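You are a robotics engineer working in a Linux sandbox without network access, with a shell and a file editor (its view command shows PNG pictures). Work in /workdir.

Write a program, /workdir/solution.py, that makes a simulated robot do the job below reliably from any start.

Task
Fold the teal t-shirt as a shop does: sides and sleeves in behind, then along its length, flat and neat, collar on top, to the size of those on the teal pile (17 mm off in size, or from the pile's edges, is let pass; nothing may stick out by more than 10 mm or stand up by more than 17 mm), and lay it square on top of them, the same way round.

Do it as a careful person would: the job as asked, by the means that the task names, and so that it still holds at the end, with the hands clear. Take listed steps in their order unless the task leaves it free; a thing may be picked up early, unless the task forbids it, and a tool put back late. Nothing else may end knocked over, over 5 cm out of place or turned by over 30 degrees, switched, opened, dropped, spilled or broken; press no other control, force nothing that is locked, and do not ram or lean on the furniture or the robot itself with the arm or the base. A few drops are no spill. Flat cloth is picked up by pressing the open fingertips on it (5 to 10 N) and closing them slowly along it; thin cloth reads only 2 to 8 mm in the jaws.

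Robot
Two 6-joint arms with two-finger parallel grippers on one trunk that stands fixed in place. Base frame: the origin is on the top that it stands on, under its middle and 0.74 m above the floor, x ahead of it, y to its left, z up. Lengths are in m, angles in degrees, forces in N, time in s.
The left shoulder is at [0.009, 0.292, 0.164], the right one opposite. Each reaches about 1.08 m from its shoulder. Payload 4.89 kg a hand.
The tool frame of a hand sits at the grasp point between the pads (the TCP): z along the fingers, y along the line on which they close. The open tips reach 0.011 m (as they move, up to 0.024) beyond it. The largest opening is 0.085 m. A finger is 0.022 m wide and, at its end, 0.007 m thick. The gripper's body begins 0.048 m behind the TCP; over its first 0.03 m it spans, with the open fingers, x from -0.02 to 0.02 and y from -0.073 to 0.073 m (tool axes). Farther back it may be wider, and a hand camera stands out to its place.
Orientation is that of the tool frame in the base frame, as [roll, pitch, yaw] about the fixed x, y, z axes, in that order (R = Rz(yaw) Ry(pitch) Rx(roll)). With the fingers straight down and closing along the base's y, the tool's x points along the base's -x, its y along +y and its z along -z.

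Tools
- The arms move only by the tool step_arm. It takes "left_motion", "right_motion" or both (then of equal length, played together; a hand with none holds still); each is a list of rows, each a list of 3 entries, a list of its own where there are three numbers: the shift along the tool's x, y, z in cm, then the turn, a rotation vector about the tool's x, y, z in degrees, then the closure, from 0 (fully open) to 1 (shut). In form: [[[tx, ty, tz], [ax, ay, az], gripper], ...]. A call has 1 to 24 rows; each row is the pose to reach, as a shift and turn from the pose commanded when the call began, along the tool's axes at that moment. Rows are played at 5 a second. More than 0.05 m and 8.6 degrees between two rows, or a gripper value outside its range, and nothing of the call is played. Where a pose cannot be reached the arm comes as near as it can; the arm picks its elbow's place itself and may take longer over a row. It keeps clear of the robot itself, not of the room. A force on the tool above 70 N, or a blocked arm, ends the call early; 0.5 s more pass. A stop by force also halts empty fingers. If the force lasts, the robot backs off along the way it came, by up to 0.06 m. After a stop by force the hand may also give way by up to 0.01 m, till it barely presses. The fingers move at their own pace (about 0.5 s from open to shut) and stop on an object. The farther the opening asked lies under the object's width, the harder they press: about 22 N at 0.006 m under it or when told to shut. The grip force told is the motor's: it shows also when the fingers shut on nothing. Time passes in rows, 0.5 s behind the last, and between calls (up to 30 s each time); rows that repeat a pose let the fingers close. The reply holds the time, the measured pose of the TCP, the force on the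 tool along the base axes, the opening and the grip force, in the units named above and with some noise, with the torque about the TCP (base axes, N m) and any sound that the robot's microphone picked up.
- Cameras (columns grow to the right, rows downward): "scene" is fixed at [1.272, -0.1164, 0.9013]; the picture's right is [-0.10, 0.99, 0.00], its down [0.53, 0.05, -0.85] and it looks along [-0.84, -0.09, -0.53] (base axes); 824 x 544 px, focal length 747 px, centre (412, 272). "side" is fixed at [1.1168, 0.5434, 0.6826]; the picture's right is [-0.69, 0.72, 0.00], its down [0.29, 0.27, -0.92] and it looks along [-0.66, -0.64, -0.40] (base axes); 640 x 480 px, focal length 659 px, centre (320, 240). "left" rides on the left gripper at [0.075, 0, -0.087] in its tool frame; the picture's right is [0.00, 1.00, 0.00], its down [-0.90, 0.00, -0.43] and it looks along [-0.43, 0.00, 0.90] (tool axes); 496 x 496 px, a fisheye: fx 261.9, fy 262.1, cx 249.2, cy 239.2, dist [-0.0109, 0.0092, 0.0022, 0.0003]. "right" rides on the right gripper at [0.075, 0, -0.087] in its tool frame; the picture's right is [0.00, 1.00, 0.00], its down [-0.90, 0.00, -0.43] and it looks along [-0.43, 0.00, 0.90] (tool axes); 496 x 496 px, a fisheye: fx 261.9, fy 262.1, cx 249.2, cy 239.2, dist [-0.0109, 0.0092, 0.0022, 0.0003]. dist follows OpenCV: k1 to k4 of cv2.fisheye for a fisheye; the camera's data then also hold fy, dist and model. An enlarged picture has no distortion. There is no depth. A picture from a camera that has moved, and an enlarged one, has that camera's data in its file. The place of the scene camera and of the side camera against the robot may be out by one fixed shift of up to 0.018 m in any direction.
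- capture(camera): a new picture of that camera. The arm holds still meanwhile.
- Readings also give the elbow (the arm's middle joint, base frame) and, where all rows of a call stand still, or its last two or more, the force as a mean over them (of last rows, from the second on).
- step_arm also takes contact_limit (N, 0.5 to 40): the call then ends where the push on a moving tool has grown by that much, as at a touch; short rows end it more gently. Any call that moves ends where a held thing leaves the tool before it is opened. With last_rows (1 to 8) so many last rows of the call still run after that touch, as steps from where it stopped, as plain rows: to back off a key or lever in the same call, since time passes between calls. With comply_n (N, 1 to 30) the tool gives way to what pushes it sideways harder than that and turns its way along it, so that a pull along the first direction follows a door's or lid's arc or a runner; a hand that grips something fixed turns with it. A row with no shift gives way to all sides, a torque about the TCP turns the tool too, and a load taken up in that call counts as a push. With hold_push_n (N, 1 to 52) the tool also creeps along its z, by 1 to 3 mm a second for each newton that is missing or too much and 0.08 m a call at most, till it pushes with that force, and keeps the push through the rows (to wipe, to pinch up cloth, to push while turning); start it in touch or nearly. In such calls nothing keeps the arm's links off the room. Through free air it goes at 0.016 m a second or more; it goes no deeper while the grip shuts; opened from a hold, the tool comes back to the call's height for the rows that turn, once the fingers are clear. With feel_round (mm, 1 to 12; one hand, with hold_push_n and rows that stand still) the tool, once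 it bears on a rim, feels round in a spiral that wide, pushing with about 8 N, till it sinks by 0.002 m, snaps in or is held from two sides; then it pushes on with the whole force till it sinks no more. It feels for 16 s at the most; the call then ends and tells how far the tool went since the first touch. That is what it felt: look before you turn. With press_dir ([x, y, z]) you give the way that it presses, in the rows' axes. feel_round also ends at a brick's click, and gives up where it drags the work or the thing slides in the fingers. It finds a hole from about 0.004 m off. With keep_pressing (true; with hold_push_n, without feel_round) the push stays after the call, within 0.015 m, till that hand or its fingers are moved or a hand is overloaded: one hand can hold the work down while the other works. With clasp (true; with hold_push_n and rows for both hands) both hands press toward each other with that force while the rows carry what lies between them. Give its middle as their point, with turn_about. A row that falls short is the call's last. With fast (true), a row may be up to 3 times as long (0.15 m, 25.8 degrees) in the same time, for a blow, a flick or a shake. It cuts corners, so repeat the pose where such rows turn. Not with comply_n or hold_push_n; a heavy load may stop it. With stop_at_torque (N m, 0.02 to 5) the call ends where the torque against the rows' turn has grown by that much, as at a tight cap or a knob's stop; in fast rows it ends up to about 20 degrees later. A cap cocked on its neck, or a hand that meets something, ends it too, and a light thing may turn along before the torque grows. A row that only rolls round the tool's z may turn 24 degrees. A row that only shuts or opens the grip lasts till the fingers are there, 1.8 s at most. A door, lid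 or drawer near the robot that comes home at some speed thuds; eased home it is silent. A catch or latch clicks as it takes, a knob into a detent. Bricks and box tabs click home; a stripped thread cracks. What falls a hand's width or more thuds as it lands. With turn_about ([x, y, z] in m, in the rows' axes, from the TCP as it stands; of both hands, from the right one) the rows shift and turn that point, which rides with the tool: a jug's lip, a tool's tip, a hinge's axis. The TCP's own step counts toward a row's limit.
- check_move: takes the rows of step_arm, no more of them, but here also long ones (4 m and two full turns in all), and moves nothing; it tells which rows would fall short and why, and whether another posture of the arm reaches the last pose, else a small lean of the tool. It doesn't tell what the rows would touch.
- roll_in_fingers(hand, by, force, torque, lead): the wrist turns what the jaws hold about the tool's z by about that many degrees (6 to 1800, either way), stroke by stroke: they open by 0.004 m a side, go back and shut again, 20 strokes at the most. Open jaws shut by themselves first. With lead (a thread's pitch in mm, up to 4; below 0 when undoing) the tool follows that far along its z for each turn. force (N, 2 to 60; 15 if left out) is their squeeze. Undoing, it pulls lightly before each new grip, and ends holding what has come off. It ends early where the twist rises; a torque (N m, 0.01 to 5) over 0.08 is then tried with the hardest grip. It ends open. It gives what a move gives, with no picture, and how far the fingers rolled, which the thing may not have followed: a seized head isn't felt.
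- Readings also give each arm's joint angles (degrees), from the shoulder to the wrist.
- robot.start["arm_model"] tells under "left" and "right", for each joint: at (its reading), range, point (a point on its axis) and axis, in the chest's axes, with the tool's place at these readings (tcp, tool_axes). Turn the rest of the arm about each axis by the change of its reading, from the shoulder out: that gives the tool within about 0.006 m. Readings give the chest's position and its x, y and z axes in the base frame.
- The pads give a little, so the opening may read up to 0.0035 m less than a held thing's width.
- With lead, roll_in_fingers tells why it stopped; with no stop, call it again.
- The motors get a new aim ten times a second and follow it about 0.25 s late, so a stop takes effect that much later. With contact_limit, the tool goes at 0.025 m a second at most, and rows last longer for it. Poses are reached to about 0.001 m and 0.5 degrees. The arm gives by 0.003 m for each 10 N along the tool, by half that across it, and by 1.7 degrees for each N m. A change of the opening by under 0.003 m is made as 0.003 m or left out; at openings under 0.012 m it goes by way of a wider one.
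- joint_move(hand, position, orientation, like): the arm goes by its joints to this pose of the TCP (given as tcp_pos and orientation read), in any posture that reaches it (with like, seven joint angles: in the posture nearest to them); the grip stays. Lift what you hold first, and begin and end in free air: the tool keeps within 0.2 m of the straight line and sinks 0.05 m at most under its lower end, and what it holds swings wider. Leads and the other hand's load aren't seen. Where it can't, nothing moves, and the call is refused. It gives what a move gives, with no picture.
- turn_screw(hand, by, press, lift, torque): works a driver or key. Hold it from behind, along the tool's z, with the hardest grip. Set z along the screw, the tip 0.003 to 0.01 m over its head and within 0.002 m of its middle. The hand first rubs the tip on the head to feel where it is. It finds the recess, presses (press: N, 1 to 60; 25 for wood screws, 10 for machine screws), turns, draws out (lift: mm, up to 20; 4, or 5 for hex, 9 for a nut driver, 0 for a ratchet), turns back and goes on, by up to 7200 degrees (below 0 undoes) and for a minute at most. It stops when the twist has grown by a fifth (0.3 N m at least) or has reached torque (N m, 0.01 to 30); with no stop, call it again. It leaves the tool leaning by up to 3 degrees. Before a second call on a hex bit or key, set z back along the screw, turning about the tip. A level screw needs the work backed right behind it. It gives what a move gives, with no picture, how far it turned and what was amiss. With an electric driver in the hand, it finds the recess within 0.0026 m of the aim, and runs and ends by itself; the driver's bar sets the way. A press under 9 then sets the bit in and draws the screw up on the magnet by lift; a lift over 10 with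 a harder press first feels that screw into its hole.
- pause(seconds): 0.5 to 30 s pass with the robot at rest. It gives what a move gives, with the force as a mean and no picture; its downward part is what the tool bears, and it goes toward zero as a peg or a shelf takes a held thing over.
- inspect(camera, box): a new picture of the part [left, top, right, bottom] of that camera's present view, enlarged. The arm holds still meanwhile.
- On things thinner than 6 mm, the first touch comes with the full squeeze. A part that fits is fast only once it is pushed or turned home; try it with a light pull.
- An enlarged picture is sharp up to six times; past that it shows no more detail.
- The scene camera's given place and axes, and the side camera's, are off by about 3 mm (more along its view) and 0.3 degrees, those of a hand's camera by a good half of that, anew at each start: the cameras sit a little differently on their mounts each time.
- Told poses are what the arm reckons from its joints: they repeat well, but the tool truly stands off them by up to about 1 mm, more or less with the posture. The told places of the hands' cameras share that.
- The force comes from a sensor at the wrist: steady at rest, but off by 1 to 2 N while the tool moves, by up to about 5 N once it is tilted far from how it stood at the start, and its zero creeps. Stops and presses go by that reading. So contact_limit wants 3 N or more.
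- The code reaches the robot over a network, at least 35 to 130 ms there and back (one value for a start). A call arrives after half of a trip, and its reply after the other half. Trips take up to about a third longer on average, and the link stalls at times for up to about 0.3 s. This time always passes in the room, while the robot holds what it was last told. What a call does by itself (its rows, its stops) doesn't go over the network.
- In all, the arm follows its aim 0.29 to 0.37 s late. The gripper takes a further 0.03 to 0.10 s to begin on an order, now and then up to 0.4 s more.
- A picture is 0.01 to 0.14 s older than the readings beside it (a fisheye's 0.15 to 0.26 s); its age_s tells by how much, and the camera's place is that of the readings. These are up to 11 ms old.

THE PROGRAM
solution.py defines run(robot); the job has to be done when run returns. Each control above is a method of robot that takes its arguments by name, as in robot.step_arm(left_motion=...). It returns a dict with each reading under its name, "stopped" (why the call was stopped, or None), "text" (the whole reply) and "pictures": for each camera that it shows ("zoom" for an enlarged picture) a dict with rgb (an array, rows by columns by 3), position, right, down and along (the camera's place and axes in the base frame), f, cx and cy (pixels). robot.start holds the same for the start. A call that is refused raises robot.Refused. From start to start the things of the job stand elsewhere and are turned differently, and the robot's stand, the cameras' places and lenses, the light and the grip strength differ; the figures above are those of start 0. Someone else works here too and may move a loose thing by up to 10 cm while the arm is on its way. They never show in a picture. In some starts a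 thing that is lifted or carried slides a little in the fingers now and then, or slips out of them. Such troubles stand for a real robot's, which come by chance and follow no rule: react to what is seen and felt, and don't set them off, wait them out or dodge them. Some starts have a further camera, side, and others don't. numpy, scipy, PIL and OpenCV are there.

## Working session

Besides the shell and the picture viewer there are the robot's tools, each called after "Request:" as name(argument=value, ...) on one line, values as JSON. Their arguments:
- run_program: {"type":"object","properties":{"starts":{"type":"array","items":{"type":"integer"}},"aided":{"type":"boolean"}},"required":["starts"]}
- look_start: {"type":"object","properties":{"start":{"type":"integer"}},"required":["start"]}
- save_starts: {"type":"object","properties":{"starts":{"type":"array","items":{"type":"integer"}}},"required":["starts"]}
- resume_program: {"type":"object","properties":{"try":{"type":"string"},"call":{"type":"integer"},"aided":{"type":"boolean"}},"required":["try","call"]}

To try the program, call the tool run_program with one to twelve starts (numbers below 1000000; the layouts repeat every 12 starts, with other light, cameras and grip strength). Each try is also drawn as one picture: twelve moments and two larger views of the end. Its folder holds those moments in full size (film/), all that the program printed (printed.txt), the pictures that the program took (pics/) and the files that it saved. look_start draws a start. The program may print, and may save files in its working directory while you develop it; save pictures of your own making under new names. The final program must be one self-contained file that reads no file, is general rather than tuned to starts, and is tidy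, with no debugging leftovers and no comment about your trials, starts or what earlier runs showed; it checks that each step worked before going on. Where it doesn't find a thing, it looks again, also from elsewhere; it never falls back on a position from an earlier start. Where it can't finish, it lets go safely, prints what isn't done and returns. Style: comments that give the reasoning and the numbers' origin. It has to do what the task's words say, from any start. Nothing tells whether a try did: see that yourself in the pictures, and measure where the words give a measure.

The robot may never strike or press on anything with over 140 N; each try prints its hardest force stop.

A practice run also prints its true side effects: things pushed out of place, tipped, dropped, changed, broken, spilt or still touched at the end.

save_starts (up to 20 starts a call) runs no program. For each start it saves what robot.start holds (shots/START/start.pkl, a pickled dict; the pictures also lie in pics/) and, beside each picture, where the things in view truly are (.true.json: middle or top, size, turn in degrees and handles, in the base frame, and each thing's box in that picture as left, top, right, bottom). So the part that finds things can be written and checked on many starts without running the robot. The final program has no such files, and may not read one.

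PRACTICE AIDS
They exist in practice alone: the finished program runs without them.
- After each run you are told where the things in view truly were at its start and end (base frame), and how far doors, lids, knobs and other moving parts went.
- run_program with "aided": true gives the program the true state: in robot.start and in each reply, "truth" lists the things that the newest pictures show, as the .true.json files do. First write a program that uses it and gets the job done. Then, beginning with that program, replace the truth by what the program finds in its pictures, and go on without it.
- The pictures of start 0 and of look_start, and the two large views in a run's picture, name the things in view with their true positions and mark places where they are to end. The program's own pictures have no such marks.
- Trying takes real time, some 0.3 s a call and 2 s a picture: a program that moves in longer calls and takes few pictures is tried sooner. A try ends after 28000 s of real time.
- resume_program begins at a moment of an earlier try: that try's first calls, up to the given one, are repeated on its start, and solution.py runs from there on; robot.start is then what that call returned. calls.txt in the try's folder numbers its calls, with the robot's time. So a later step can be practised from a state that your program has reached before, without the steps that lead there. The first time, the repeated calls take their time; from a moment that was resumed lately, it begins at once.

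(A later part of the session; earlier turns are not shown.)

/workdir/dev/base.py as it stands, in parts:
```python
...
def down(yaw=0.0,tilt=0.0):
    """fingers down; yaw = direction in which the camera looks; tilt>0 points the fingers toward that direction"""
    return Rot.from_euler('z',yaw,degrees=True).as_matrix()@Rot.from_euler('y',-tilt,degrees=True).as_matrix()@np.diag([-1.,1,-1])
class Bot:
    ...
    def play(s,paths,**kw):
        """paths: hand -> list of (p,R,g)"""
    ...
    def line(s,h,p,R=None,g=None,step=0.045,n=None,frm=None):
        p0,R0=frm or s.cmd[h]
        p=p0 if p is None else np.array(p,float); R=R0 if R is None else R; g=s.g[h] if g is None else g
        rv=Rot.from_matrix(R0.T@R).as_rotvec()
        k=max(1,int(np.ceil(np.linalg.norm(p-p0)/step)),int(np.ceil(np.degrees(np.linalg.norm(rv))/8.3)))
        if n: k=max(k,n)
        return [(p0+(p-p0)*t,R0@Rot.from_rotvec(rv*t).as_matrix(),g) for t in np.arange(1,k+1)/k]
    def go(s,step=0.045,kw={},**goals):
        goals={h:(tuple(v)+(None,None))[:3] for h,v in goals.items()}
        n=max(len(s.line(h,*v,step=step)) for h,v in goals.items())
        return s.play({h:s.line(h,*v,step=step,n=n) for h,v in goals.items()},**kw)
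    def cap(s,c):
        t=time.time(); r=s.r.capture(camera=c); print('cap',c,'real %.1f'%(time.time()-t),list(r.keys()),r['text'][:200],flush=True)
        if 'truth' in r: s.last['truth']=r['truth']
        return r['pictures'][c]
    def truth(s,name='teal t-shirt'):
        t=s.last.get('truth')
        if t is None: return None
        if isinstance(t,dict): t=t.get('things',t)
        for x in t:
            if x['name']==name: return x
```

View /workdir/runs/003_start0/film.png

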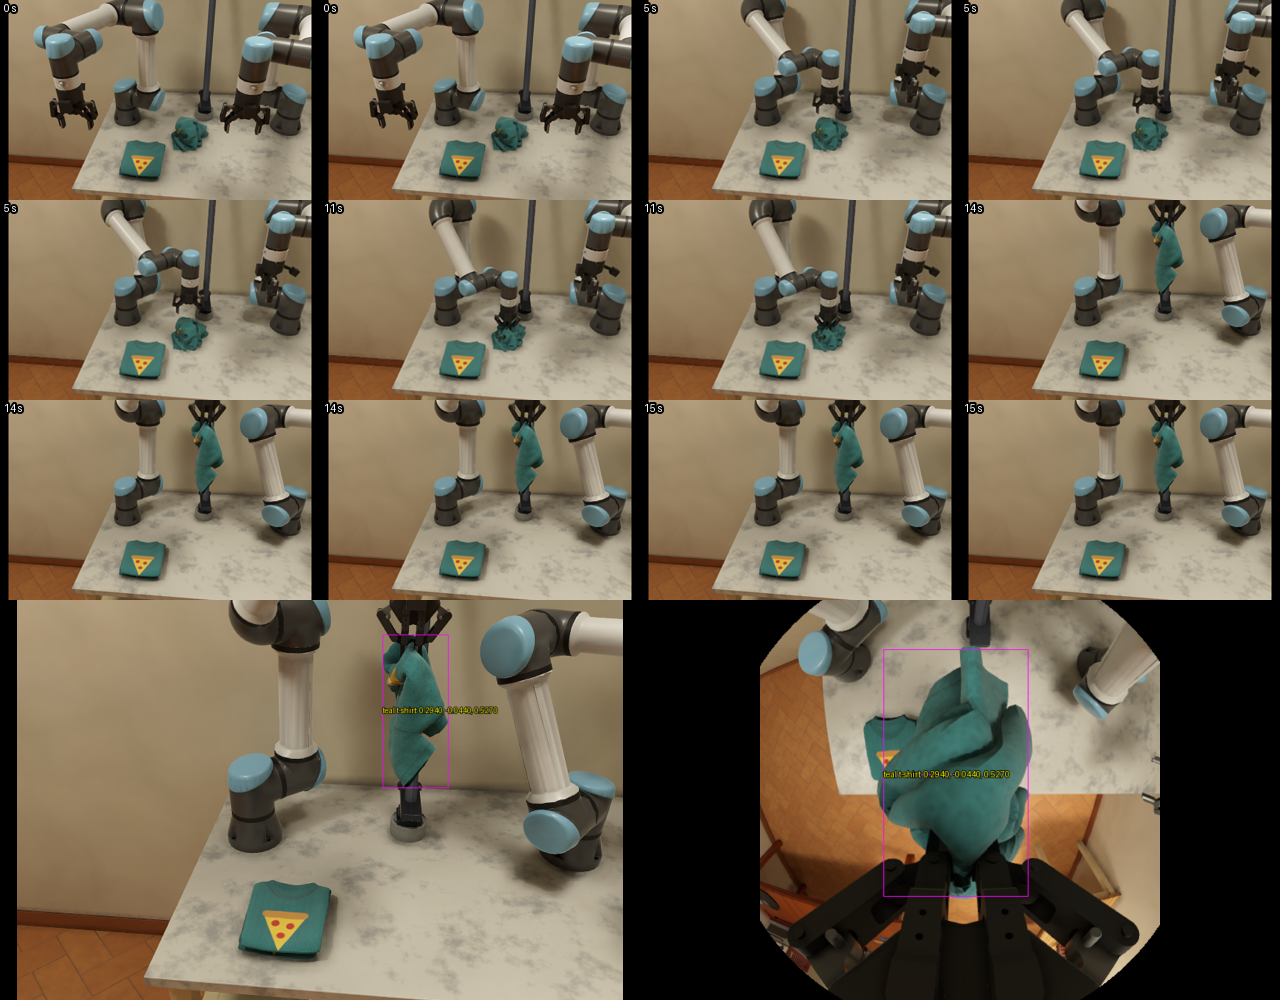

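```bash
cd /workdir; cat > dev/mont.py <<'EOF'
import sys,cv2,numpy as np,os,glob
def mont(files,out,cols=3,h=496):
    ims=[]
    for f in files:
        im=cv2.imread(f); im=cv2.resize(im,(int(im.shape[1]*h/im.shape[0]),h),interpolation=cv2.INTER_AREA)
        cv2.putText(im,os.path.basename(f)[:-4],(4,16),0,0.5,(0,0,255),1); ims.append(im)
    rows=[np.hstack(ims[i:i+cols]) for i in range(0,len(ims),cols)]
    W=max(r.shape[1] for r in rows)
    cv2.imwrite(out,np.vstack([np.pad(r,((0,0),(0,W-r.shape[1]),(0,0))) for r in rows]))
if __name__=='__main__':
    mont(sys.argv[3:],'/workdir/tmp/a.png',int(sys.argv[1]),int(sys.argv[2]))
EOF
python3 dev/mont.py 3 496 runs/003_start0/pics/{002,003,006,011,013,014}*.png
```

```text
(no output)
```

View /workdir/tmp/a.png

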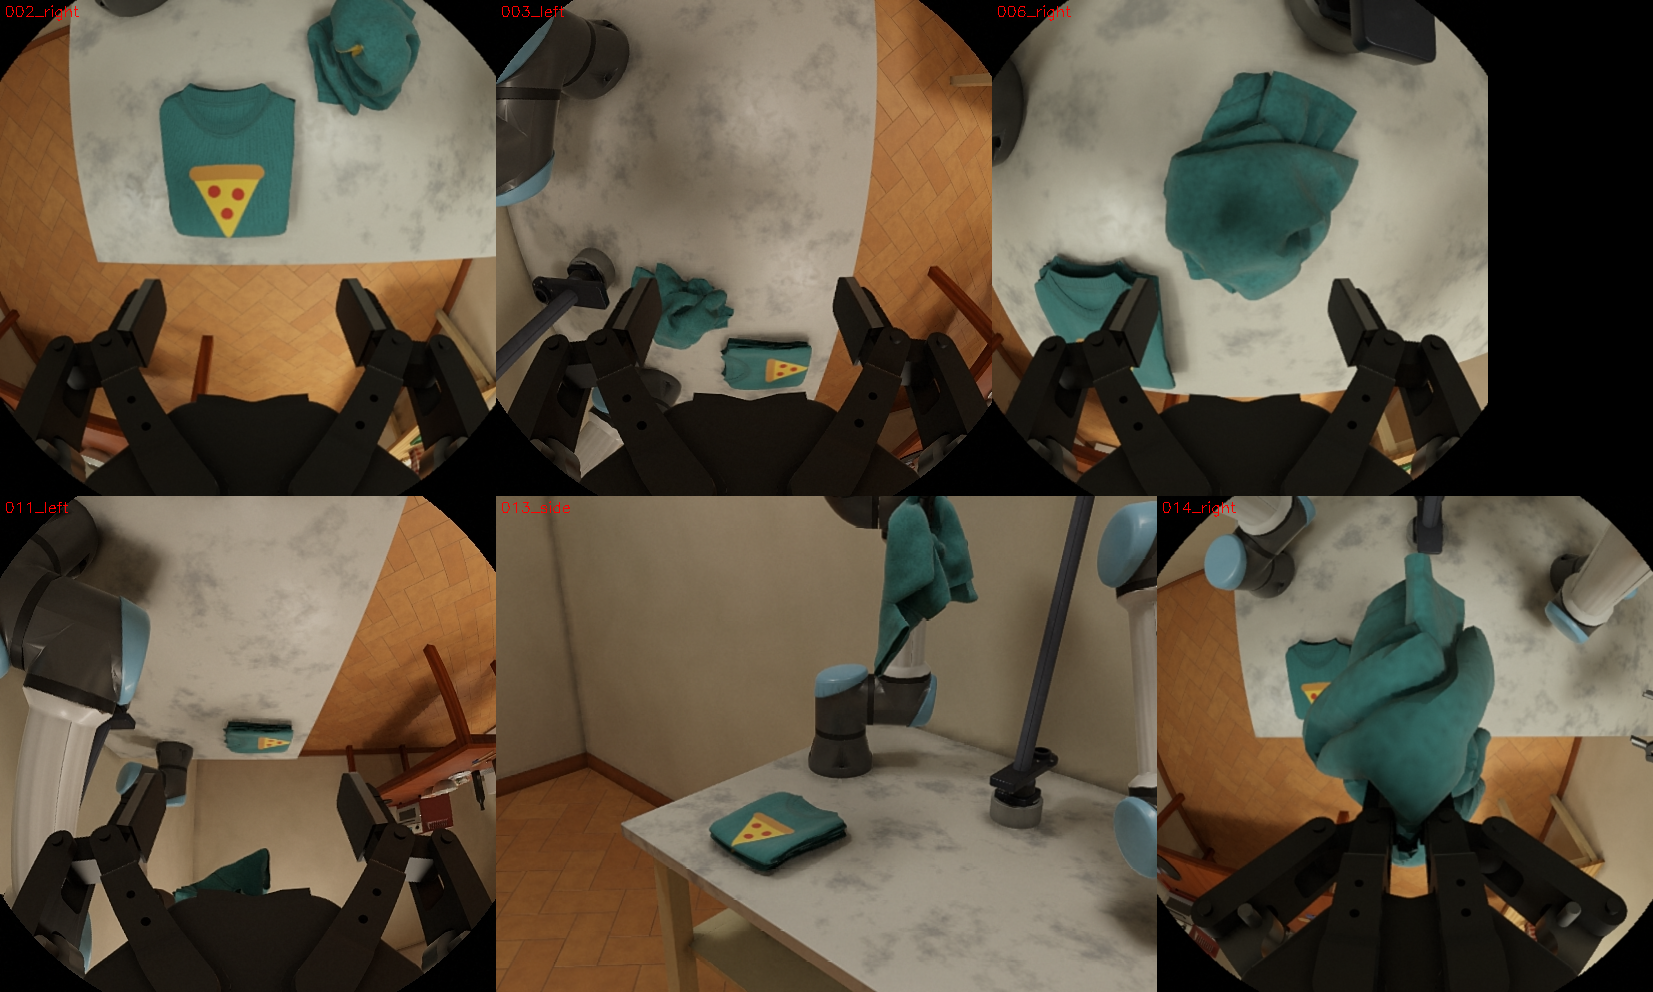

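```bash
cd /workdir; cat > dev/kin.py <<'EOF'
import numpy as np, pickle
from scipy.spatial.transform import Rotation as Rot
class Arm:
    def __init__(s,m):
        idx=[0,1,3,4,5,6]
        s.at=np.radians(np.array(m['at'])[idx]); s.ax=np.array(m['axis'])[idx]; s.ax/=np.linalg.norm(s.ax,axis=1)[:,None]
        s.pt=np.array(m['point'])[idx]+[0,0,0.164]; s.rng=np.radians(np.array(m['range'])[idx])
        s.tcp=np.array(m['tcp'])+[0,0,0.164]; s.R=np.array(m['tool_axes']).T
    def fk(s,q):
        R=np.eye(3); t=np.zeros(3); P=[]; A=[]
        for i in range(6):
            P.append(R@s.pt[i]+t); A.append(R@s.ax[i])
            Ri=Rot.from_rotvec(s.ax[i]*(q[i]-s.at[i])).as_matrix()
            t=t+R@(s.pt[i]-Ri@s.pt[i]); R=R@Ri
        return R@s.tcp+t,R@s.R,np.array(P),np.array(A)
    def ik(s,p,R,q=None,it=60):
        q=s.at.copy() if q is None else q.copy()
        for _ in range(it):
            pp,RR,P,A=s.fk(q)
            e=np.r_[p-pp,0.3*Rot.from_matrix(R@RR.T).as_rotvec()]
            if np.linalg.norm(e)<1e-4: break
            J=np.vstack([np.cross(A,pp-P).T,0.3*A.T])
            dq=np.linalg.solve(J.T@J+1e-4*np.eye(6),J.T@e); dq*=min(1,0.3/np.abs(dq).max())
            q=np.clip(q+dq,s.rng[:,0],s.rng[:,1])
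        return q,np.linalg.norm(e)
EOF
python3 - <<'EOF'
import sys; sys.path.insert(0,'/workdir/dev')
from kin import *; from base import down
d=pickle.load(open('/workdir/shots/0/start.pkl','rb'))
A={h:Arm(d['arm_model'][h]) for h in('left','right')}
np.set_printoptions(precision=3,suppress=True,linewidth=150)
for h,p,R in [('left',[0.33,0.2,0.35],down(-90)),('right',[0.3,-0.05,0.6],down(0)),('left',[0.35,0.4,0.35],down(-90,40))]:
    q,e=A[h].ik(np.array(p),R); print(h,np.degrees(q),e); print(A[h].fk(q)[2])
for h in A:
  for z in (0.02,0.3,0.6,0.7):
    print(h,'z',z)
    for x in (0.6,0.5,0.4,0.3,0.2,0.1):
        print(x,''.join('#' if A[h].ik(np.array([x,y,z]),down(0))[1]<1e-3 else '.' for y in np.arange(0.8,-0.81,-0.05)))
EOF
```

```text
left [ 16.543 -23.383 107.825  84.441  90.004 -73.461] 2.620182061635914e-06
[[ 0.06   0.42   0.164]
 [ 0.021  0.288  0.164]
 [-0.104  0.461  0.554]
 [ 0.27   0.35   0.592]
 [ 0.234  0.229  0.592]
 [ 0.33   0.2    0.492]]
right [39.344  2.861 46.833 49.705 89.999 39.346] 5.171197044144555e-06
[[ 0.06  -0.42   0.164]
 [-0.027 -0.313  0.164]
 [ 0.072 -0.401  0.589]
 [ 0.303 -0.212  0.842]
 [ 0.223 -0.113  0.842]
 [ 0.3   -0.05   0.742]]
left [ -49.806  -25.529  109.402   51.214   65.497 -147.091] 1.8763465948952065e-07
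[[ 0.06   0.42   0.164]
 [ 0.165  0.331  0.164]
 [-0.053  0.275  0.548]
 [ 0.199  0.573  0.589]
 [ 0.296  0.491  0.589]
 [ 0.35   0.491  0.459]]
left z 0.02
0.6 #######################..........
0.5 ########################.........
0.4 #########################........
0.3 ##########################.......
0.2 #####......###############.......
0.1 ####........###############......
left z 0.3
0.6 #####################............
0.5 ######################...........
0.4 #######################..........
0.3 ########################.........
0.2 #########################........
0.1 ######.....##############........
left z 0.6
0.6 ....########.....................
0.5 .##############..................
0.4 #################................
0.3 ##################...............
0.2 ###################..............
0.1 ######.....#########.............
left z 0.7
0.6 .................................
0.5 .................................
0.4 .....######......................
0.3 ..############...................
0.2 .##############..................
0.1 .#####.....#####.................
right z 0.02
0.6 ..........#######################
0.5 .........########################
0.4 ........#########################
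0.3 .......##########################
0.2 .......###############......#####
0.1 ......###############........####
right z 0.3
0.6 ............#####################
0.5 ...........######################
0.4 ..........#######################
0.3 .........########################
0.2 ........#########################
0.1 ........##############.....######
right z 0.6
0.6 .....................########....
0.5 ..................##############.
0.4 ................#################
0.3 ...............##################
0.2 ..............###################
0.1 .............#########.....######
right z 0.7
0.6 .................................
0.5 .................................
0.4 ......................######.....
0.3 ...................############..
0.2 ..................##############.
0.1 .................#####.....#####.
```

```bash
cd /workdir; python3 - <<'EOF'
s=open('dev/base.py').read()
s=s.replace(",list(r.keys()),r['text'][:200],flush",",flush")
s+='''
    def tt(s,label=''):
        t=s.truth(); print('TRUTH',label,t and {k:t[k] for k in('own_corners','neck','top_z','lies_open','corners')},flush=True); return t
def tip(w):
    """how far the tips reach beyond the TCP at opening w"""
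    return 0.024-0.057+np.sqrt(0.057**2-(w/2-0.005)**2)
def pinch(b,h,xy,R,w=0.04,depth=0.001,mode='ff',force=7):
    g=1-w/0.085; xy=np.array(xy[:2],float); d=R[:,2]
    at=lambda z,w_: np.r_[xy,z]-d*tip(w_)
    path=b.line(h,at(0.04,w),R,g)
    path+=b.line(h,at(0.008,w),R,g,step=0.016,frm=path[-1][:2])
    if mode=='ff':
        path+=[(at(z,w),R,g) for z in(0.003,-depth,-depth)]
        b.play({h:path})
        ws=np.r_[np.linspace(w,0,6)[1:],0]
        b.play({h:[(at(-depth,w_),R,1-w_/0.085) for w_ in ws]})
    else:
        b.play({h:path+[(at(0.003,w),R,g)]})
        p=b.cmd[h][0]
        b.play({h:[(p,R,g)]*3+[(p,R,1-w_/0.085) for w_ in np.r_[np.linspace(w,0,6)[1:],0]]},hold_push_n=force)
    print(b.last['text'] if mode!='ff' else '')
'''
open('dev/base.py','w').write(s)
EOF
cat > dev/e2.py <<'EOF'
def run(robot):
    b=Bot(robot); print('wall',time.time())
    key=round(robot.start['left_tcp_pos'][0],3)
    corner,mode={0.556:(0,'ff'),0.468:(0,'hp'),0.464:(3,'ff'),0.545:(0,'ff'),0.546:(0,'ff')}[key]
    t=b.tt('start'); c=np.array(t['centre']); k=np.array(t['own_corners'][corner])
    b.go(left=([c[0]+0.08,c[1],0.25],down(0)),right=([0.42,-0.4,0.3],down(0)))
    b.cap('left')
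    v=(c-k)[:2]; v/=np.linalg.norm(v)
    yaw=np.degrees(np.arctan2(v[1],v[0]))-90; yaw=(yaw+120)%180-120
    b.go(left=([k[0],k[1],0.13],down(yaw),0.5))
    b.cap('left')
    pinch(b,'left',k[:2]+v*0.005,down(yaw),mode=mode)
    b.go(left=([0.32,0.1,0.68],down(-40,20)),right=([0.4,-0.35,0.35],down(90,60)))
    b.cap('right'); b.cap('scene'); b.cap('left'); b.tt('hang')
    b.go(left=([0.32,-0.05,0.58],down(-40,20)),right=([0.4,-0.4,0.35],down(0,0)))
    b.go(left=([0.32,0.2,0.2],down(-60,0)))
    b.go(left=([0.32,0.55,0.04],down(-90,0)),right=([0.4,0.15,0.45],down(0,0)))
    b.cap('right'); b.cap('scene'); t=b.tt('line')
    print('wall',time.time())
EOF
cat dev/base.py dev/e2.py > solution.py
```

```text
(no output)
```

Request:
run_program(starts=[0,1,2,8], aided=true)

```text
start 0: the program ran to its end; ended at 35 s after 15 calls; force stops 0; side effects: shirt is still touched; picture: runs/004_start0/film.png
truly, at the start (base frame, m): teal t-shirt middle [0.191, -0.082, 0.032], its own corners (two of the hem, then the upper outer ends) [[0.268, -0.042, 0.002], [0.2, -0.083, 0.002], [0.115, -0.002, 0.001], [0.268, -0.136, 0.001]], the middle of its top edge [0.097, -0.083, 0.002], 21% lying open; folded teal t-shirt middle [0.38, -0.281, 0.031], turned 90.0 degrees; folded teal t-shirt middle [0.37, -0.284, 0.01], turned 87.0 degrees
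truly, at the end (base frame, m): teal t-shirt middle [0.312, 0.4, 0.018], its own corners (two of the hem, then the upper outer ends) [[0.357, 0.434, 0.002], [0.279, 0.379, 0.001], [0.262, 0.208, 0.005], [0.403, 0.397, 0.002]], the middle of its top edge [0.363, 0.31, 0.002], 31% lying open
wall 1798143600.4040728
TRUTH start {'own_corners': [[0.268, -0.042, 0.002], [0.2, -0.083, 0.002], [0.115, -0.002, 0.001], [0.268, -0.136, 0.001]], 'neck': [0.097, -0.083, 0.002], 'top_z': 0.108, 'lies_open': 0.21, 'corners': [[0.291, -0.052, 0.011], [0.108, 0.011, 0.012], [0.08, -0.097, 0.006], [0.29, -0.152, 0.004]]}
step 8 real 1.3 clock 2.4 None ('l', [0.2704, -0.082, 0.2504], [-0.1, -0.2, -0.1], 0.0851) ('r', [0.4205, -0.4001, 0.2995], [0.2, -0.4, 0.3], 0.0851)
cap left real 1.9
step 8 real 1.3 clock 4.9 None ('l', [0.2681, -0.0417, 0.1303], [-0.1, -0.4, 0.5], 0.042)
cap left real 1.5
step 7 real 16.4 clock 7.8 None ('l', [0.2639, -0.0451, 0.0244], [-1.4, -1.0, 10.2], 0.0428)
step 6 real 90.4 clock 21.0 None ('l', [0.2655, -0.0452, 0.0303], [0.9, 2.4, 19.4], 0.008)

step 16 real 24.9 clock 25.1 None ('l', [0.3198, 0.1, 0.6794], [0.6, -0.4, -0.5], 0.0072) ('r', [0.4003, -0.3503, 0.3505], [3.9, 2.6, -1.0], 0.0851)
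cap right real 2.0
cap scene real 1.6
cap left real 2.0
TRUTH hang {'own_corners': [[0.332, 0.098, 0.653], [0.3, 0.108, 0.375], [0.313, 0.027, 0.338], [0.355, 0.131, 0.517]], 'neck': [0.38, 0.112, 0.45], 'top_z': 0.682, 'lies_open': 0.11, 'corners': [[0.422, 0.055, 0.513], [0.348, 0.144, 0.533], [0.279, 0.11, 0.54], [0.301, -0.03, 0.415]]}
step 13 real 17.8 clock 28.8 None ('l', [0.3199, -0.0501, 0.5803], [1.1, 0.4, -0.6], 0.0072) ('r', [0.4003, -0.3999, 0.3506], [0.1, 0.6, 0.3], 0.0851)
step 11 real 14.9 clock 31.8 None ('l', [0.3197, 0.2, 0.1999], [-0.2, -0.3, 0.3], 0.0072)
step 13 real 15.6 clock 35.1 None ('l', [0.3199, 0.5502, 0.0402], [0.4, -0.6, 0.7], 0.0068) ('r', [0.3994, 0.15, 0.4504], [0.0, 0.4, 0.0], 0.0851)
cap right real 2.2
cap scene real 1.7
TRUTH line {'own_corners': [[0.357, 0.434, 0.002], [0.279, 0.379, 0.001], [0.262, 0.208, 0.005], [0.403, 0.397, 0.002]], 'neck': [0.363, 0.31, 0.002], 'top_z': 0.059, 'lies_open': 0.31, 'corners': [[0.425, 0.418, 0.015], [0.321, 0.555, 0.008], [0.219, 0.269, 0.005], [0.262, 0.208, 0.005]]}
wall 1798143795.9254744

start 1: the program ran to its end; ended at 28 s after 15 calls; force stops 0; side effects: shirt is still touched; picture: runs/004_start1/film.png
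truly, at the start (base frame, m): teal t-shirt middle [0.229, -0.058, 0.032], its own corners (two of the hem, then the upper outer ends) [[0.301, -0.009, 0.002], [0.238, -0.058, 0.002], [0.144, 0.012, 0.001], [0.312, -0.102, 0.001]], the middle of its top edge [0.136, -0.07, 0.002], 20% lying open; folded teal t-shirt middle [0.381, -0.301, 0.031], turned 95.0 degrees; folded teal t-shirt middle [0.369, -0.308, 0.01], turned 92.0 degrees
truly, at the end (base frame, m): teal t-shirt middle [0.318, 0.4, 0.017], its own corners (two of the hem, then the upper outer ends) [[0.312, 0.408, 0.007], [0.218, 0.298, 0.003], [0.344, 0.207, 0.006], [0.321, 0.437, 0.001]], the middle of its top edge [0.259, 0.324, 0.002], 32% lying open; brass bearing block middle [0.422, 0.322, -0.291], turned 90.0 degrees
, [0.0, -0.1, -0.8], 0.0851) ('r', [0.4205, -0.4, 0.2991], [0.3, 0.5, 0.0], 0.0851)
cap left real 1.5
step 7 real 1.2 clock 4.1 None ('l', [0.3012, -0.0094, 0.1306], [-0.2, 0.4, 0.2], 0.0429)
cap left real 1.5
step 5 real 8.4 clock 5.8 None ('l', [0.2973, -0.0125, 0.0295], [-1.9, 1.4, 11.8], 0.0406)
step 9 real 58.7 clock 13.7 None ('l', [0.2973, -0.0127, 0.0312], [-0.5, 1.5, 6.9], 0.007)
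clock: 13.7
left_tcp_pos: [0.2973, -0.0127, 0.0312]
left_orientation: [-179.8, 0.3, 124.4]
left_contact_force: [-0.5, 1.5, 6.9]
left_mean force: [-0.49, 0.26, 7.37]
left_moment: [-0.05, 0.03, -0.04]
left_gripper_width: 0.007
left_finger_force: 7.6
left_joint angles: [45.4, 16.4, 0.0, 123.3, 140.0, 89.7, -10.2]
left_elbow: [0.139, 0.3301, 0.572]
right_tcp_pos: [0.4205, -0.4, 0.2993]
right_orientation: [179.9, 0.0, -179.9]
right_contact_force: [0.3, 0.6, 0.1]
right_mean force: [0.31, 0.64, -0.05]
right_moment: [-0.09, 0.05, -0.02]
right_gripper_width: 0.0851
right_finger_force: 0.1
right_joint angles: [-18.7, -21.6, 0.0, 114.2, 92.6, 89.9, -18.8]
right_elbow: [-0.0861, -0.363, 0.5591]
left joints allow a turn about the tool's z of: [160.0, -180.0]
chest position: [0.0003, 0.0001, 0.1639]
chest axes: [[1.0, 0.0, 0.0001], [0.0, 1.0, 0.0], [-0.0001, 0.0, 1.0]]
step 15 real 23.2 clock 17.3 None ('l', [0.3197, 0.0974, 0.6774], [1.2, 1.0, -3.0], 0.0061) ('r', [0.3999, -0.3498, 0.3497], [-1.2, 0.3, 1.6], 0.0851)
cap right real 1.9
cap scene real 1.3
cap left real 1.9
TRUTH hang {'own_corners': [[0.359, 0.107, 0.501], [0.277, 0.052, 0.372], [0.386, 0.03, 0.33], [0.333, 0.138, 0.515]], 'neck': [0.303, 0.105, 0.427], 'top_z': 0.677, 'lies_open': 0.14, 'corners': [[0.431, 0.061, 0.41], [0.273, 0.139, 0.463], [0.246, 0.115, 0.465], [0.383, -0.02, 0.451]]}
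step 13 real 15.0 clock 20.9 None ('l', [0.3197, -0.0527, 0.5772], [0.8, 0.3, -2.3], 0.0061) ('r', [0.4, -0.4004, 0.3506], [0.0, 0.0, 0.0], 0.0851)
step 11 real 23.3 clock 24.3 None ('l', [0.3193, 0.1994, 0.1984], [-1.1, 0.9, -1.0], 0.0038)
step 13 real 23.7 clock 27.7 None ('l', [0.3208, 0.5507, 0.041], [-0.2, -1.0, -0.2], 0.0038) ('r', [0.3991, 0.1499, 0.45], [-0.2, 0.0, -0.4], 0.0851)
cap right real 1.9
cap scene real 1.5
TRUTH line {'own_corners': [[0.312, 0.408, 0.007], [0.218, 0.298, 0.003], [0.344, 0.207, 0.006], [0.321, 0.437, 0.001]], 'neck': [0.259, 0.324, 0.002], 'top_z': 0.051, 'lies_open': 0.32, 'corners': [[0.391, 0.477, 0.006], [0.317, 0.557, 0.012], [0.215, 0.293, 0.012], [0.357, 0.205, 0.014]]}
wall 1798143766.554882

start 2: the program ran to its end; ended at 27 s after 15 calls; force stops 0; side effects: shirt is still touched; picture: runs/004_start2/film.png
truly, at the start (base frame, m): teal t-shirt middle [0.245, -0.008, 0.032], its own corners (two of the hem, then the upper outer ends) [[0.332, -0.01, 0.002], [0.253, -0.013, 0.002], [0.217, 0.098, 0.001], [0.287, -0.092, 0.001]], the middle of its top edge [0.163, 0.037, 0.002], 21% lying open; folded teal t-shirt middle [0.304, -0.369, 0.031], turned 90.0 degrees; folded teal t-shirt middle [0.294, -0.372, 0.01], turned 88.0 degrees
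truly, at the end (base frame, m): teal t-shirt middle [0.319, 0.398, 0.016], its own corners (two of the hem, then the upper outer ends) [[0.227, 0.325, 0.008], [0.366, 0.241, 0.002], [0.276, 0.252, 0.001], [0.318, 0.552, 0.011]], the middle of its top edge [0.275, 0.432, 0.007], 34% lying open
wall 1798143600.3654523
TRUTH start {'own_corners': [[0.332, -0.01, 0.002], [0.253, -0.013, 0.002], [0.217, 0.098, 0.001], [0.287, -0.092, 0.001]], 'neck': [0.163, 0.037, 0.002], 'top_z': 0.108, 'lies_open': 0.21, 'corners': [[0.347, -0.03, 0.011], [0.218, 0.114, 0.012], [0.141, 0.033, 0.006], [0.298, -0.117, 0.004]]}
step 5 real 1.0 clock 1.7 None ('l', [0.3249, -0.0081, 0.2497], [0.5, 1.1, 0.0], 0.0851) ('r', [0.4198, -0.4003, 0.3002], [0.3, -0.2, 0.3], 0.0851)
cap left real 1.5
step 4 real 0.7 clock 3.1 None ('l', [0.2869, -0.0921, 0.13], [1.0, 0.3, 0.0], 0.0433)
cap left real 1.4
step 7 real 9.3 clock 5.2 None ('l', [0.2852, -0.0887, 0.0272], [-2.1, 1.5, 17.2], 0.0407)
step 6 real 58.2 clock 12.4 None ('l', [0.2857, -0.0877, 0.0288], [-0.3, 2.4, 15.8], 0.0067)

step 16 real 23.5 clock 16.2 None ('l', [0.3203, 0.1003, 0.6796], [0.1, -0.1, -0.8], 0.0059) ('r', [0.4001, -0.3497, 0.3502], [-1.2, -2.2, -0.7], 0.0851)
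cap right real 1.5
cap scene real 1.0
cap left real 1.5
TRUTH hang {'own_corners': [[0.279, 0.094, 0.407], [0.379, 0.094, 0.244], [0.325, 0.088, 0.262], [0.326, 0.095, 0.651]], 'neck': [0.276, 0.159, 0.478], 'top_z': 0.67, 'lies_open': 0.12, 'corners': [[0.374, 0.02, 0.33], [0.343, 0.195, 0.328], [0.245, 0.166, 0.433], [0.323, 0.006, 0.372]]}
step 13 real 14.4 clock 19.6 None ('l', [0.32, -0.0498, 0.5801], [0.0, -0.4, 0.4], 0.0059) ('r', [0.4002, -0.3999, 0.3504], [0.7, 0.2, -0.4], 0.0851)
step 11 real 14.1 clock 22.5 None ('l', [0.3195, 0.2008, 0.2001], [0.4, 0.4, 0.7], 0.0059)
step 13 real 21.4 clock 26.5 None ('l', [0.3194, 0.5498, 0.0404], [0.4, 0.0, 1.0], 0.0059) ('r', [0.4006, 0.1488, 0.4506], [0.5, -0.2, 0.2], 0.0851)
cap right real 1.7
cap scene real 1.3
TRUTH line {'own_corners': [[0.227, 0.325, 0.008], [0.366, 0.241, 0.002], [0.276, 0.252, 0.001], [0.318, 0.552, 0.011]], 'neck': [0.275, 0.432, 0.007], 'top_z': 0.045, 'lies_open': 0.34, 'corners': [[0.417, 0.264, 0.01], [0.317, 0.586, 0.014], [0.283, 0.58, 0.017], [0.276, 0.238, 0.016]]}
wall 1798143752.9460075

start 8: the program ran to its end; ended at 29 s after 15 calls; force stops 0; side effects: shirt is still touched; picture: runs/004_start8/film.png
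truly, at the start (base frame, m): teal t-shirt middle [0.225, -0.084, 0.032], its own corners (two of the hem, then the upper outer ends) [[0.309, -0.065, 0.002], [0.233, -0.087, 0.002], [0.172, 0.013, 0.001], [0.285, -0.155, 0.001]], the middle of its top edge [0.134, -0.059, 0.002], 21% lying open; folded teal t-shirt middle [0.377, -0.329, 0.031], turned 82.0 degrees; folded teal t-shirt middle [0.367, -0.325, 0.01], turned 80.0 degrees
truly, at the end (base frame, m): teal t-shirt middle [0.31, 0.402, 0.018], its own corners (two of the hem, then the upper outer ends) [[0.36, 0.398, 0.009], [0.273, 0.33, 0.002], [0.25, 0.211, 0.006], [0.311, 0.44, 0.001]], the middle of its top edge [0.333, 0.316, 0.009], 32% lying open; red clamp block middle [0.312, 0.322, -0.29], turned 90.0 degrees; brass bearing block middle [0.422, 0.322, -0.291], turned 90.0 degrees; red clamp block middle [0.312, 0.264, -0.29], turned 90.0 degrees; brass bearing block middle [0.422, 0.264, -0.291], turned 90.0 degrees
wall 1798143600.5665216
TRUTH start {'own_corners': [[0.309, -0.065, 0.002], [0.233, -0.087, 0.002], [0.172, 0.013, 0.001], [0.285, -0.155, 0.001]], 'neck': [0.134, -0.059, 0.002], 'top_z': 0.108, 'lies_open': 0.21, 'corners': [[0.328, -0.081, 0.011], [0.169, 0.029, 0.012], [0.113, -0.068, 0.006], [0.301, -0.177, 0.004]]}
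step 8 real 1.5 clock 2.5 None ('l', [0.3048, -0.084, 0.2497], [-0.6, 1.1, -0.4], 0.0853) ('r', [0.42, -0.4001, 0.3006], [0.2, 0.6, 0.4], 0.0853)
cap left real 1.5
step 10 real 1.7 clock 5.2 None ('l', [0.3091, -0.0647, 0.1301], [-0.5, -0.1, -0.3], 0.0433)
cap left real 1.8
step 7 real 11.4 clock 7.4 None ('l', [0.3036, -0.0671, 0.0293], [-4.4, 2.1, 22.1], 0.0416)
step 6 real 54.4 clock 15.1 None ('l', [0.3043, -0.0677, 0.0311], [-3.7, -2.4, 21.2], 0.0076)

step 16 real 22.7 clock 19.0 None ('l', [0.3196, 0.1005, 0.6798], [-0.5, 0.2, -1.0], 0.0067) ('r', [0.3997, -0.35, 0.3507], [-0.4, -0.7, -0.5], 0.0853)
cap right real 1.8
cap scene real 1.3
cap left real 1.5
TRUTH hang {'own_corners': [[0.389, 0.065, 0.52], [0.329, 0.106, 0.37], [0.294, 0.052, 0.335], [0.359, 0.131, 0.511]], 'neck': [0.367, 0.097, 0.449], 'top_z': 0.682, 'lies_open': 0.11, 'corners': [[0.372, 0.128, 0.527], [0.287, 0.142, 0.454], [0.237, 0.028, 0.411], [0.399, 0.011, 0.505]]}
step 13 real 13.2 clock 22.6 None ('l', [0.3199, -0.0498, 0.5799], [-0.6, 1.1, -1.6], 0.0067) ('r', [0.4004, -0.3998, 0.3504], [-0.3, 0.4, -0.3], 0.0853)
step 11 real 13.3 clock 25.5 None ('l', [0.3198, 0.1997, 0.1996], [-0.2, 0.2, -0.4], 0.0067)
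step 13 real 18.9 clock 28.9 None ('l', [0.3193, 0.5502, 0.04], [-0.8, -0.2, 0.0], 0.0063) ('r', [0.3994, 0.15, 0.4501], [-0.8, -0.3, -0.3], 0.0853)
cap right real 2.3
cap scene real 1.6
TRUTH line {'own_corners': [[0.36, 0.398, 0.009], [0.273, 0.33, 0.002], [0.25, 0.211, 0.006], [0.311, 0.44, 0.001]], 'neck': [0.333, 0.316, 0.009], 'top_z': 0.049, 'lies_open': 0.32, 'corners': [[0.391, 0.479, 0.006], [0.314, 0.551, 0.011], [0.217, 0.251, 0.005], [0.25, 0.211, 0.006]]}
wall 1798143749.5094955
```

```bash
cd /workdir; for d in $(ls -d runs/* | tail -4); do echo $d; cat $d/printed.txt | grep -E "^(step|TRUTH|wall)" | cut -c1-250; done
```

```text
runs/004_start0
wall 1798143600.4040728
TRUTH start {'own_corners': [[0.268, -0.042, 0.002], [0.2, -0.083, 0.002], [0.115, -0.002, 0.001], [0.268, -0.136, 0.001]], 'neck': [0.097, -0.083, 0.002], 'top_z': 0.108, 'lies_open': 0.21, 'corners': [[0.291, -0.052, 0.011], [0.108, 0.011, 0.012], 
step 8 real 1.3 clock 2.4 None ('l', [0.2704, -0.082, 0.2504], [-0.1, -0.2, -0.1], 0.0851) ('r', [0.4205, -0.4001, 0.2995], [0.2, -0.4, 0.3], 0.0851)
step 8 real 1.3 clock 4.9 None ('l', [0.2681, -0.0417, 0.1303], [-0.1, -0.4, 0.5], 0.042)
step 7 real 16.4 clock 7.8 None ('l', [0.2639, -0.0451, 0.0244], [-1.4, -1.0, 10.2], 0.0428)
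step 6 real 90.4 clock 21.0 None ('l', [0.2655, -0.0452, 0.0303], [0.9, 2.4, 19.4], 0.008)
step 16 real 24.9 clock 25.1 None ('l', [0.3198, 0.1, 0.6794], [0.6, -0.4, -0.5], 0.0072) ('r', [0.4003, -0.3503, 0.3505], [3.9, 2.6, -1.0], 0.0851)
TRUTH hang {'own_corners': [[0.332, 0.098, 0.653], [0.3, 0.108, 0.375], [0.313, 0.027, 0.338], [0.355, 0.131, 0.517]], 'neck': [0.38, 0.112, 0.45], 'top_z': 0.682, 'lies_open': 0.11, 'corners': [[0.422, 0.055, 0.513], [0.348, 0.144, 0.533], [0.279, 0
step 13 real 17.8 clock 28.8 None ('l', [0.3199, -0.0501, 0.5803], [1.1, 0.4, -0.6], 0.0072) ('r', [0.4003, -0.3999, 0.3506], [0.1, 0.6, 0.3], 0.0851)
step 11 real 14.9 clock 31.8 None ('l', [0.3197, 0.2, 0.1999], [-0.2, -0.3, 0.3], 0.0072)
step 13 real 15.6 clock 35.1 None ('l', [0.3199, 0.5502, 0.0402], [0.4, -0.6, 0.7], 0.0068) ('r', [0.3994, 0.15, 0.4504], [0.0, 0.4, 0.0], 0.0851)
TRUTH line {'own_corners': [[0.357, 0.434, 0.002], [0.279, 0.379, 0.001], [0.262, 0.208, 0.005], [0.403, 0.397, 0.002]], 'neck': [0.363, 0.31, 0.002], 'top_z': 0.059, 'lies_open': 0.31, 'corners': [[0.425, 0.418, 0.015], [0.321, 0.555, 0.008], [0.219
wall 1798143795.9254744
runs/004_start1
wall 1798143600.588897
TRUTH start {'own_corners': [[0.301, -0.009, 0.002], [0.238, -0.058, 0.002], [0.144, 0.012, 0.001], [0.312, -0.102, 0.001]], 'neck': [0.136, -0.07, 0.002], 'top_z': 0.108, 'lies_open': 0.2, 'corners': [[0.324, -0.016, 0.011], [0.135, 0.025, 0.012], [
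step 6 real 1.1 clock 1.9 None ('l', [0.3089, -0.0585, 0.2494], [0.0, -0.1, -0.8], 0.0851) ('r', [0.4205, -0.4, 0.2991], [0.3, 0.5, 0.0], 0.0851)
step 7 real 1.2 clock 4.1 None ('l', [0.3012, -0.0094, 0.1306], [-0.2, 0.4, 0.2], 0.0429)
step 5 real 8.4 clock 5.8 None ('l', [0.2973, -0.0125, 0.0295], [-1.9, 1.4, 11.8], 0.0406)
step 9 real 58.7 clock 13.7 None ('l', [0.2973, -0.0127, 0.0312], [-0.5, 1.5, 6.9], 0.007)
step 15 real 23.2 clock 17.3 None ('l', [0.3197, 0.0974, 0.6774], [1.2, 1.0, -3.0], 0.0061) ('r', [0.3999, -0.3498, 0.3497], [-1.2, 0.3, 1.6], 0.0851)
TRUTH hang {'own_corners': [[0.359, 0.107, 0.501], [0.277, 0.052, 0.372], [0.386, 0.03, 0.33], [0.333, 0.138, 0.515]], 'neck': [0.303, 0.105, 0.427], 'top_z': 0.677, 'lies_open': 0.14, 'corners': [[0.431, 0.061, 0.41], [0.273, 0.139, 0.463], [0.246, 
step 13 real 15.0 clock 20.9 None ('l', [0.3197, -0.0527, 0.5772], [0.8, 0.3, -2.3], 0.0061) ('r', [0.4, -0.4004, 0.3506], [0.0, 0.0, 0.0], 0.0851)
step 11 real 23.3 clock 24.3 None ('l', [0.3193, 0.1994, 0.1984], [-1.1, 0.9, -1.0], 0.0038)
step 13 real 23.7 clock 27.7 None ('l', [0.3208, 0.5507, 0.041], [-0.2, -1.0, -0.2], 0.0038) ('r', [0.3991, 0.1499, 0.45], [-0.2, 0.0, -0.4], 0.0851)
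TRUTH line {'own_corners': [[0.312, 0.408, 0.007], [0.218, 0.298, 0.003], [0.344, 0.207, 0.006], [0.321, 0.437, 0.001]], 'neck': [0.259, 0.324, 0.002], 'top_z': 0.051, 'lies_open': 0.32, 'corners': [[0.391, 0.477, 0.006], [0.317, 0.557, 0.012], [0.21
wall 1798143766.554882
runs/004_start2
wall 1798143600.3654523
TRUTH start {'own_corners': [[0.332, -0.01, 0.002], [0.253, -0.013, 0.002], [0.217, 0.098, 0.001], [0.287, -0.092, 0.001]], 'neck': [0.163, 0.037, 0.002], 'top_z': 0.108, 'lies_open': 0.21, 'corners': [[0.347, -0.03, 0.011], [0.218, 0.114, 0.012], [0
step 5 real 1.0 clock 1.7 None ('l', [0.3249, -0.0081, 0.2497], [0.5, 1.1, 0.0], 0.0851) ('r', [0.4198, -0.4003, 0.3002], [0.3, -0.2, 0.3], 0.0851)
step 4 real 0.7 clock 3.1 None ('l', [0.2869, -0.0921, 0.13], [1.0, 0.3, 0.0], 0.0433)
step 7 real 9.3 clock 5.2 None ('l', [0.2852, -0.0887, 0.0272], [-2.1, 1.5, 17.2], 0.0407)
step 6 real 58.2 clock 12.4 None ('l', [0.2857, -0.0877, 0.0288], [-0.3, 2.4, 15.8], 0.0067)
step 16 real 23.5 clock 16.2 None ('l', [0.3203, 0.1003, 0.6796], [0.1, -0.1, -0.8], 0.0059) ('r', [0.4001, -0.3497, 0.3502], [-1.2, -2.2, -0.7], 0.0851)
TRUTH hang {'own_corners': [[0.279, 0.094, 0.407], [0.379, 0.094, 0.244], [0.325, 0.088, 0.262], [0.326, 0.095, 0.651]], 'neck': [0.276, 0.159, 0.478], 'top_z': 0.67, 'lies_open': 0.12, 'corners': [[0.374, 0.02, 0.33], [0.343, 0.195, 0.328], [0.245, 
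step 13 real 14.4 clock 19.6 None ('l', [0.32, -0.0498, 0.5801], [0.0, -0.4, 0.4], 0.0059) ('r', [0.4002, -0.3999, 0.3504], [0.7, 0.2, -0.4], 0.0851)
step 11 real 14.1 clock 22.5 None ('l', [0.3195, 0.2008, 0.2001], [0.4, 0.4, 0.7], 0.0059)
step 13 real 21.4 clock 26.5 None ('l', [0.3194, 0.5498, 0.0404], [0.4, 0.0, 1.0], 0.0059) ('r', [0.4006, 0.1488, 0.4506], [0.5, -0.2, 0.2], 0.0851)
TRUTH line {'own_corners': [[0.227, 0.325, 0.008], [0.366, 0.241, 0.002], [0.276, 0.252, 0.001], [0.318, 0.552, 0.011]], 'neck': [0.275, 0.432, 0.007], 'top_z': 0.045, 'lies_open': 0.34, 'corners': [[0.417, 0.264, 0.01], [0.317, 0.586, 0.014], [0.283
wall 1798143752.9460075
runs/004_start8
wall 1798143600.5665216
TRUTH start {'own_corners': [[0.309, -0.065, 0.002], [0.233, -0.087, 0.002], [0.172, 0.013, 0.001], [0.285, -0.155, 0.001]], 'neck': [0.134, -0.059, 0.002], 'top_z': 0.108, 'lies_open': 0.21, 'corners': [[0.328, -0.081, 0.011], [0.169, 0.029, 0.012],
step 8 real 1.5 clock 2.5 None ('l', [0.3048, -0.084, 0.2497], [-0.6, 1.1, -0.4], 0.0853) ('r', [0.42, -0.4001, 0.3006], [0.2, 0.6, 0.4], 0.0853)
step 10 real 1.7 clock 5.2 None ('l', [0.3091, -0.0647, 0.1301], [-0.5, -0.1, -0.3], 0.0433)
step 7 real 11.4 clock 7.4 None ('l', [0.3036, -0.0671, 0.0293], [-4.4, 2.1, 22.1], 0.0416)
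step 6 real 54.4 clock 15.1 None ('l', [0.3043, -0.0677, 0.0311], [-3.7, -2.4, 21.2], 0.0076)
step 16 real 22.7 clock 19.0 None ('l', [0.3196, 0.1005, 0.6798], [-0.5, 0.2, -1.0], 0.0067) ('r', [0.3997, -0.35, 0.3507], [-0.4, -0.7, -0.5], 0.0853)
TRUTH hang {'own_corners': [[0.389, 0.065, 0.52], [0.329, 0.106, 0.37], [0.294, 0.052, 0.335], [0.359, 0.131, 0.511]], 'neck': [0.367, 0.097, 0.449], 'top_z': 0.682, 'lies_open': 0.11, 'corners': [[0.372, 0.128, 0.527], [0.287, 0.142, 0.454], [0.237,
step 13 real 13.2 clock 22.6 None ('l', [0.3199, -0.0498, 0.5799], [-0.6, 1.1, -1.6], 0.0067) ('r', [0.4004, -0.3998, 0.3504], [-0.3, 0.4, -0.3], 0.0853)
step 11 real 13.3 clock 25.5 None ('l', [0.3198, 0.1997, 0.1996], [-0.2, 0.2, -0.4], 0.0067)
step 13 real 18.9 clock 28.9 None ('l', [0.3193, 0.5502, 0.04], [-0.8, -0.2, 0.0], 0.0063) ('r', [0.3994, 0.15, 0.4501], [-0.8, -0.3, -0.3], 0.0853)
TRUTH line {'own_corners': [[0.36, 0.398, 0.009], [0.273, 0.33, 0.002], [0.25, 0.211, 0.006], [0.311, 0.44, 0.001]], 'neck': [0.333, 0.316, 0.009], 'top_z': 0.049, 'lies_open': 0.32, 'corners': [[0.391, 0.479, 0.006], [0.314, 0.551, 0.011], [0.217, 0
wall 1798143749.5094955
```

```bash
cd /workdir; ls runs/004_start0/pics | grep png | tr '\n' ' '; python3 dev/mont.py 4 440 $(for s in 0 1 2 8; do ls runs/004_start$s/pics/*.png | grep -v 000_ | grep -v scene | sed -n '2,5p'; done)
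```

```text
000_left.png 000_right.png 000_scene.png 000_side.png 002_left.png 004_left.png 010_right.png 011_scene.png 012_left.png 017_right.png 018_scene.png 
```

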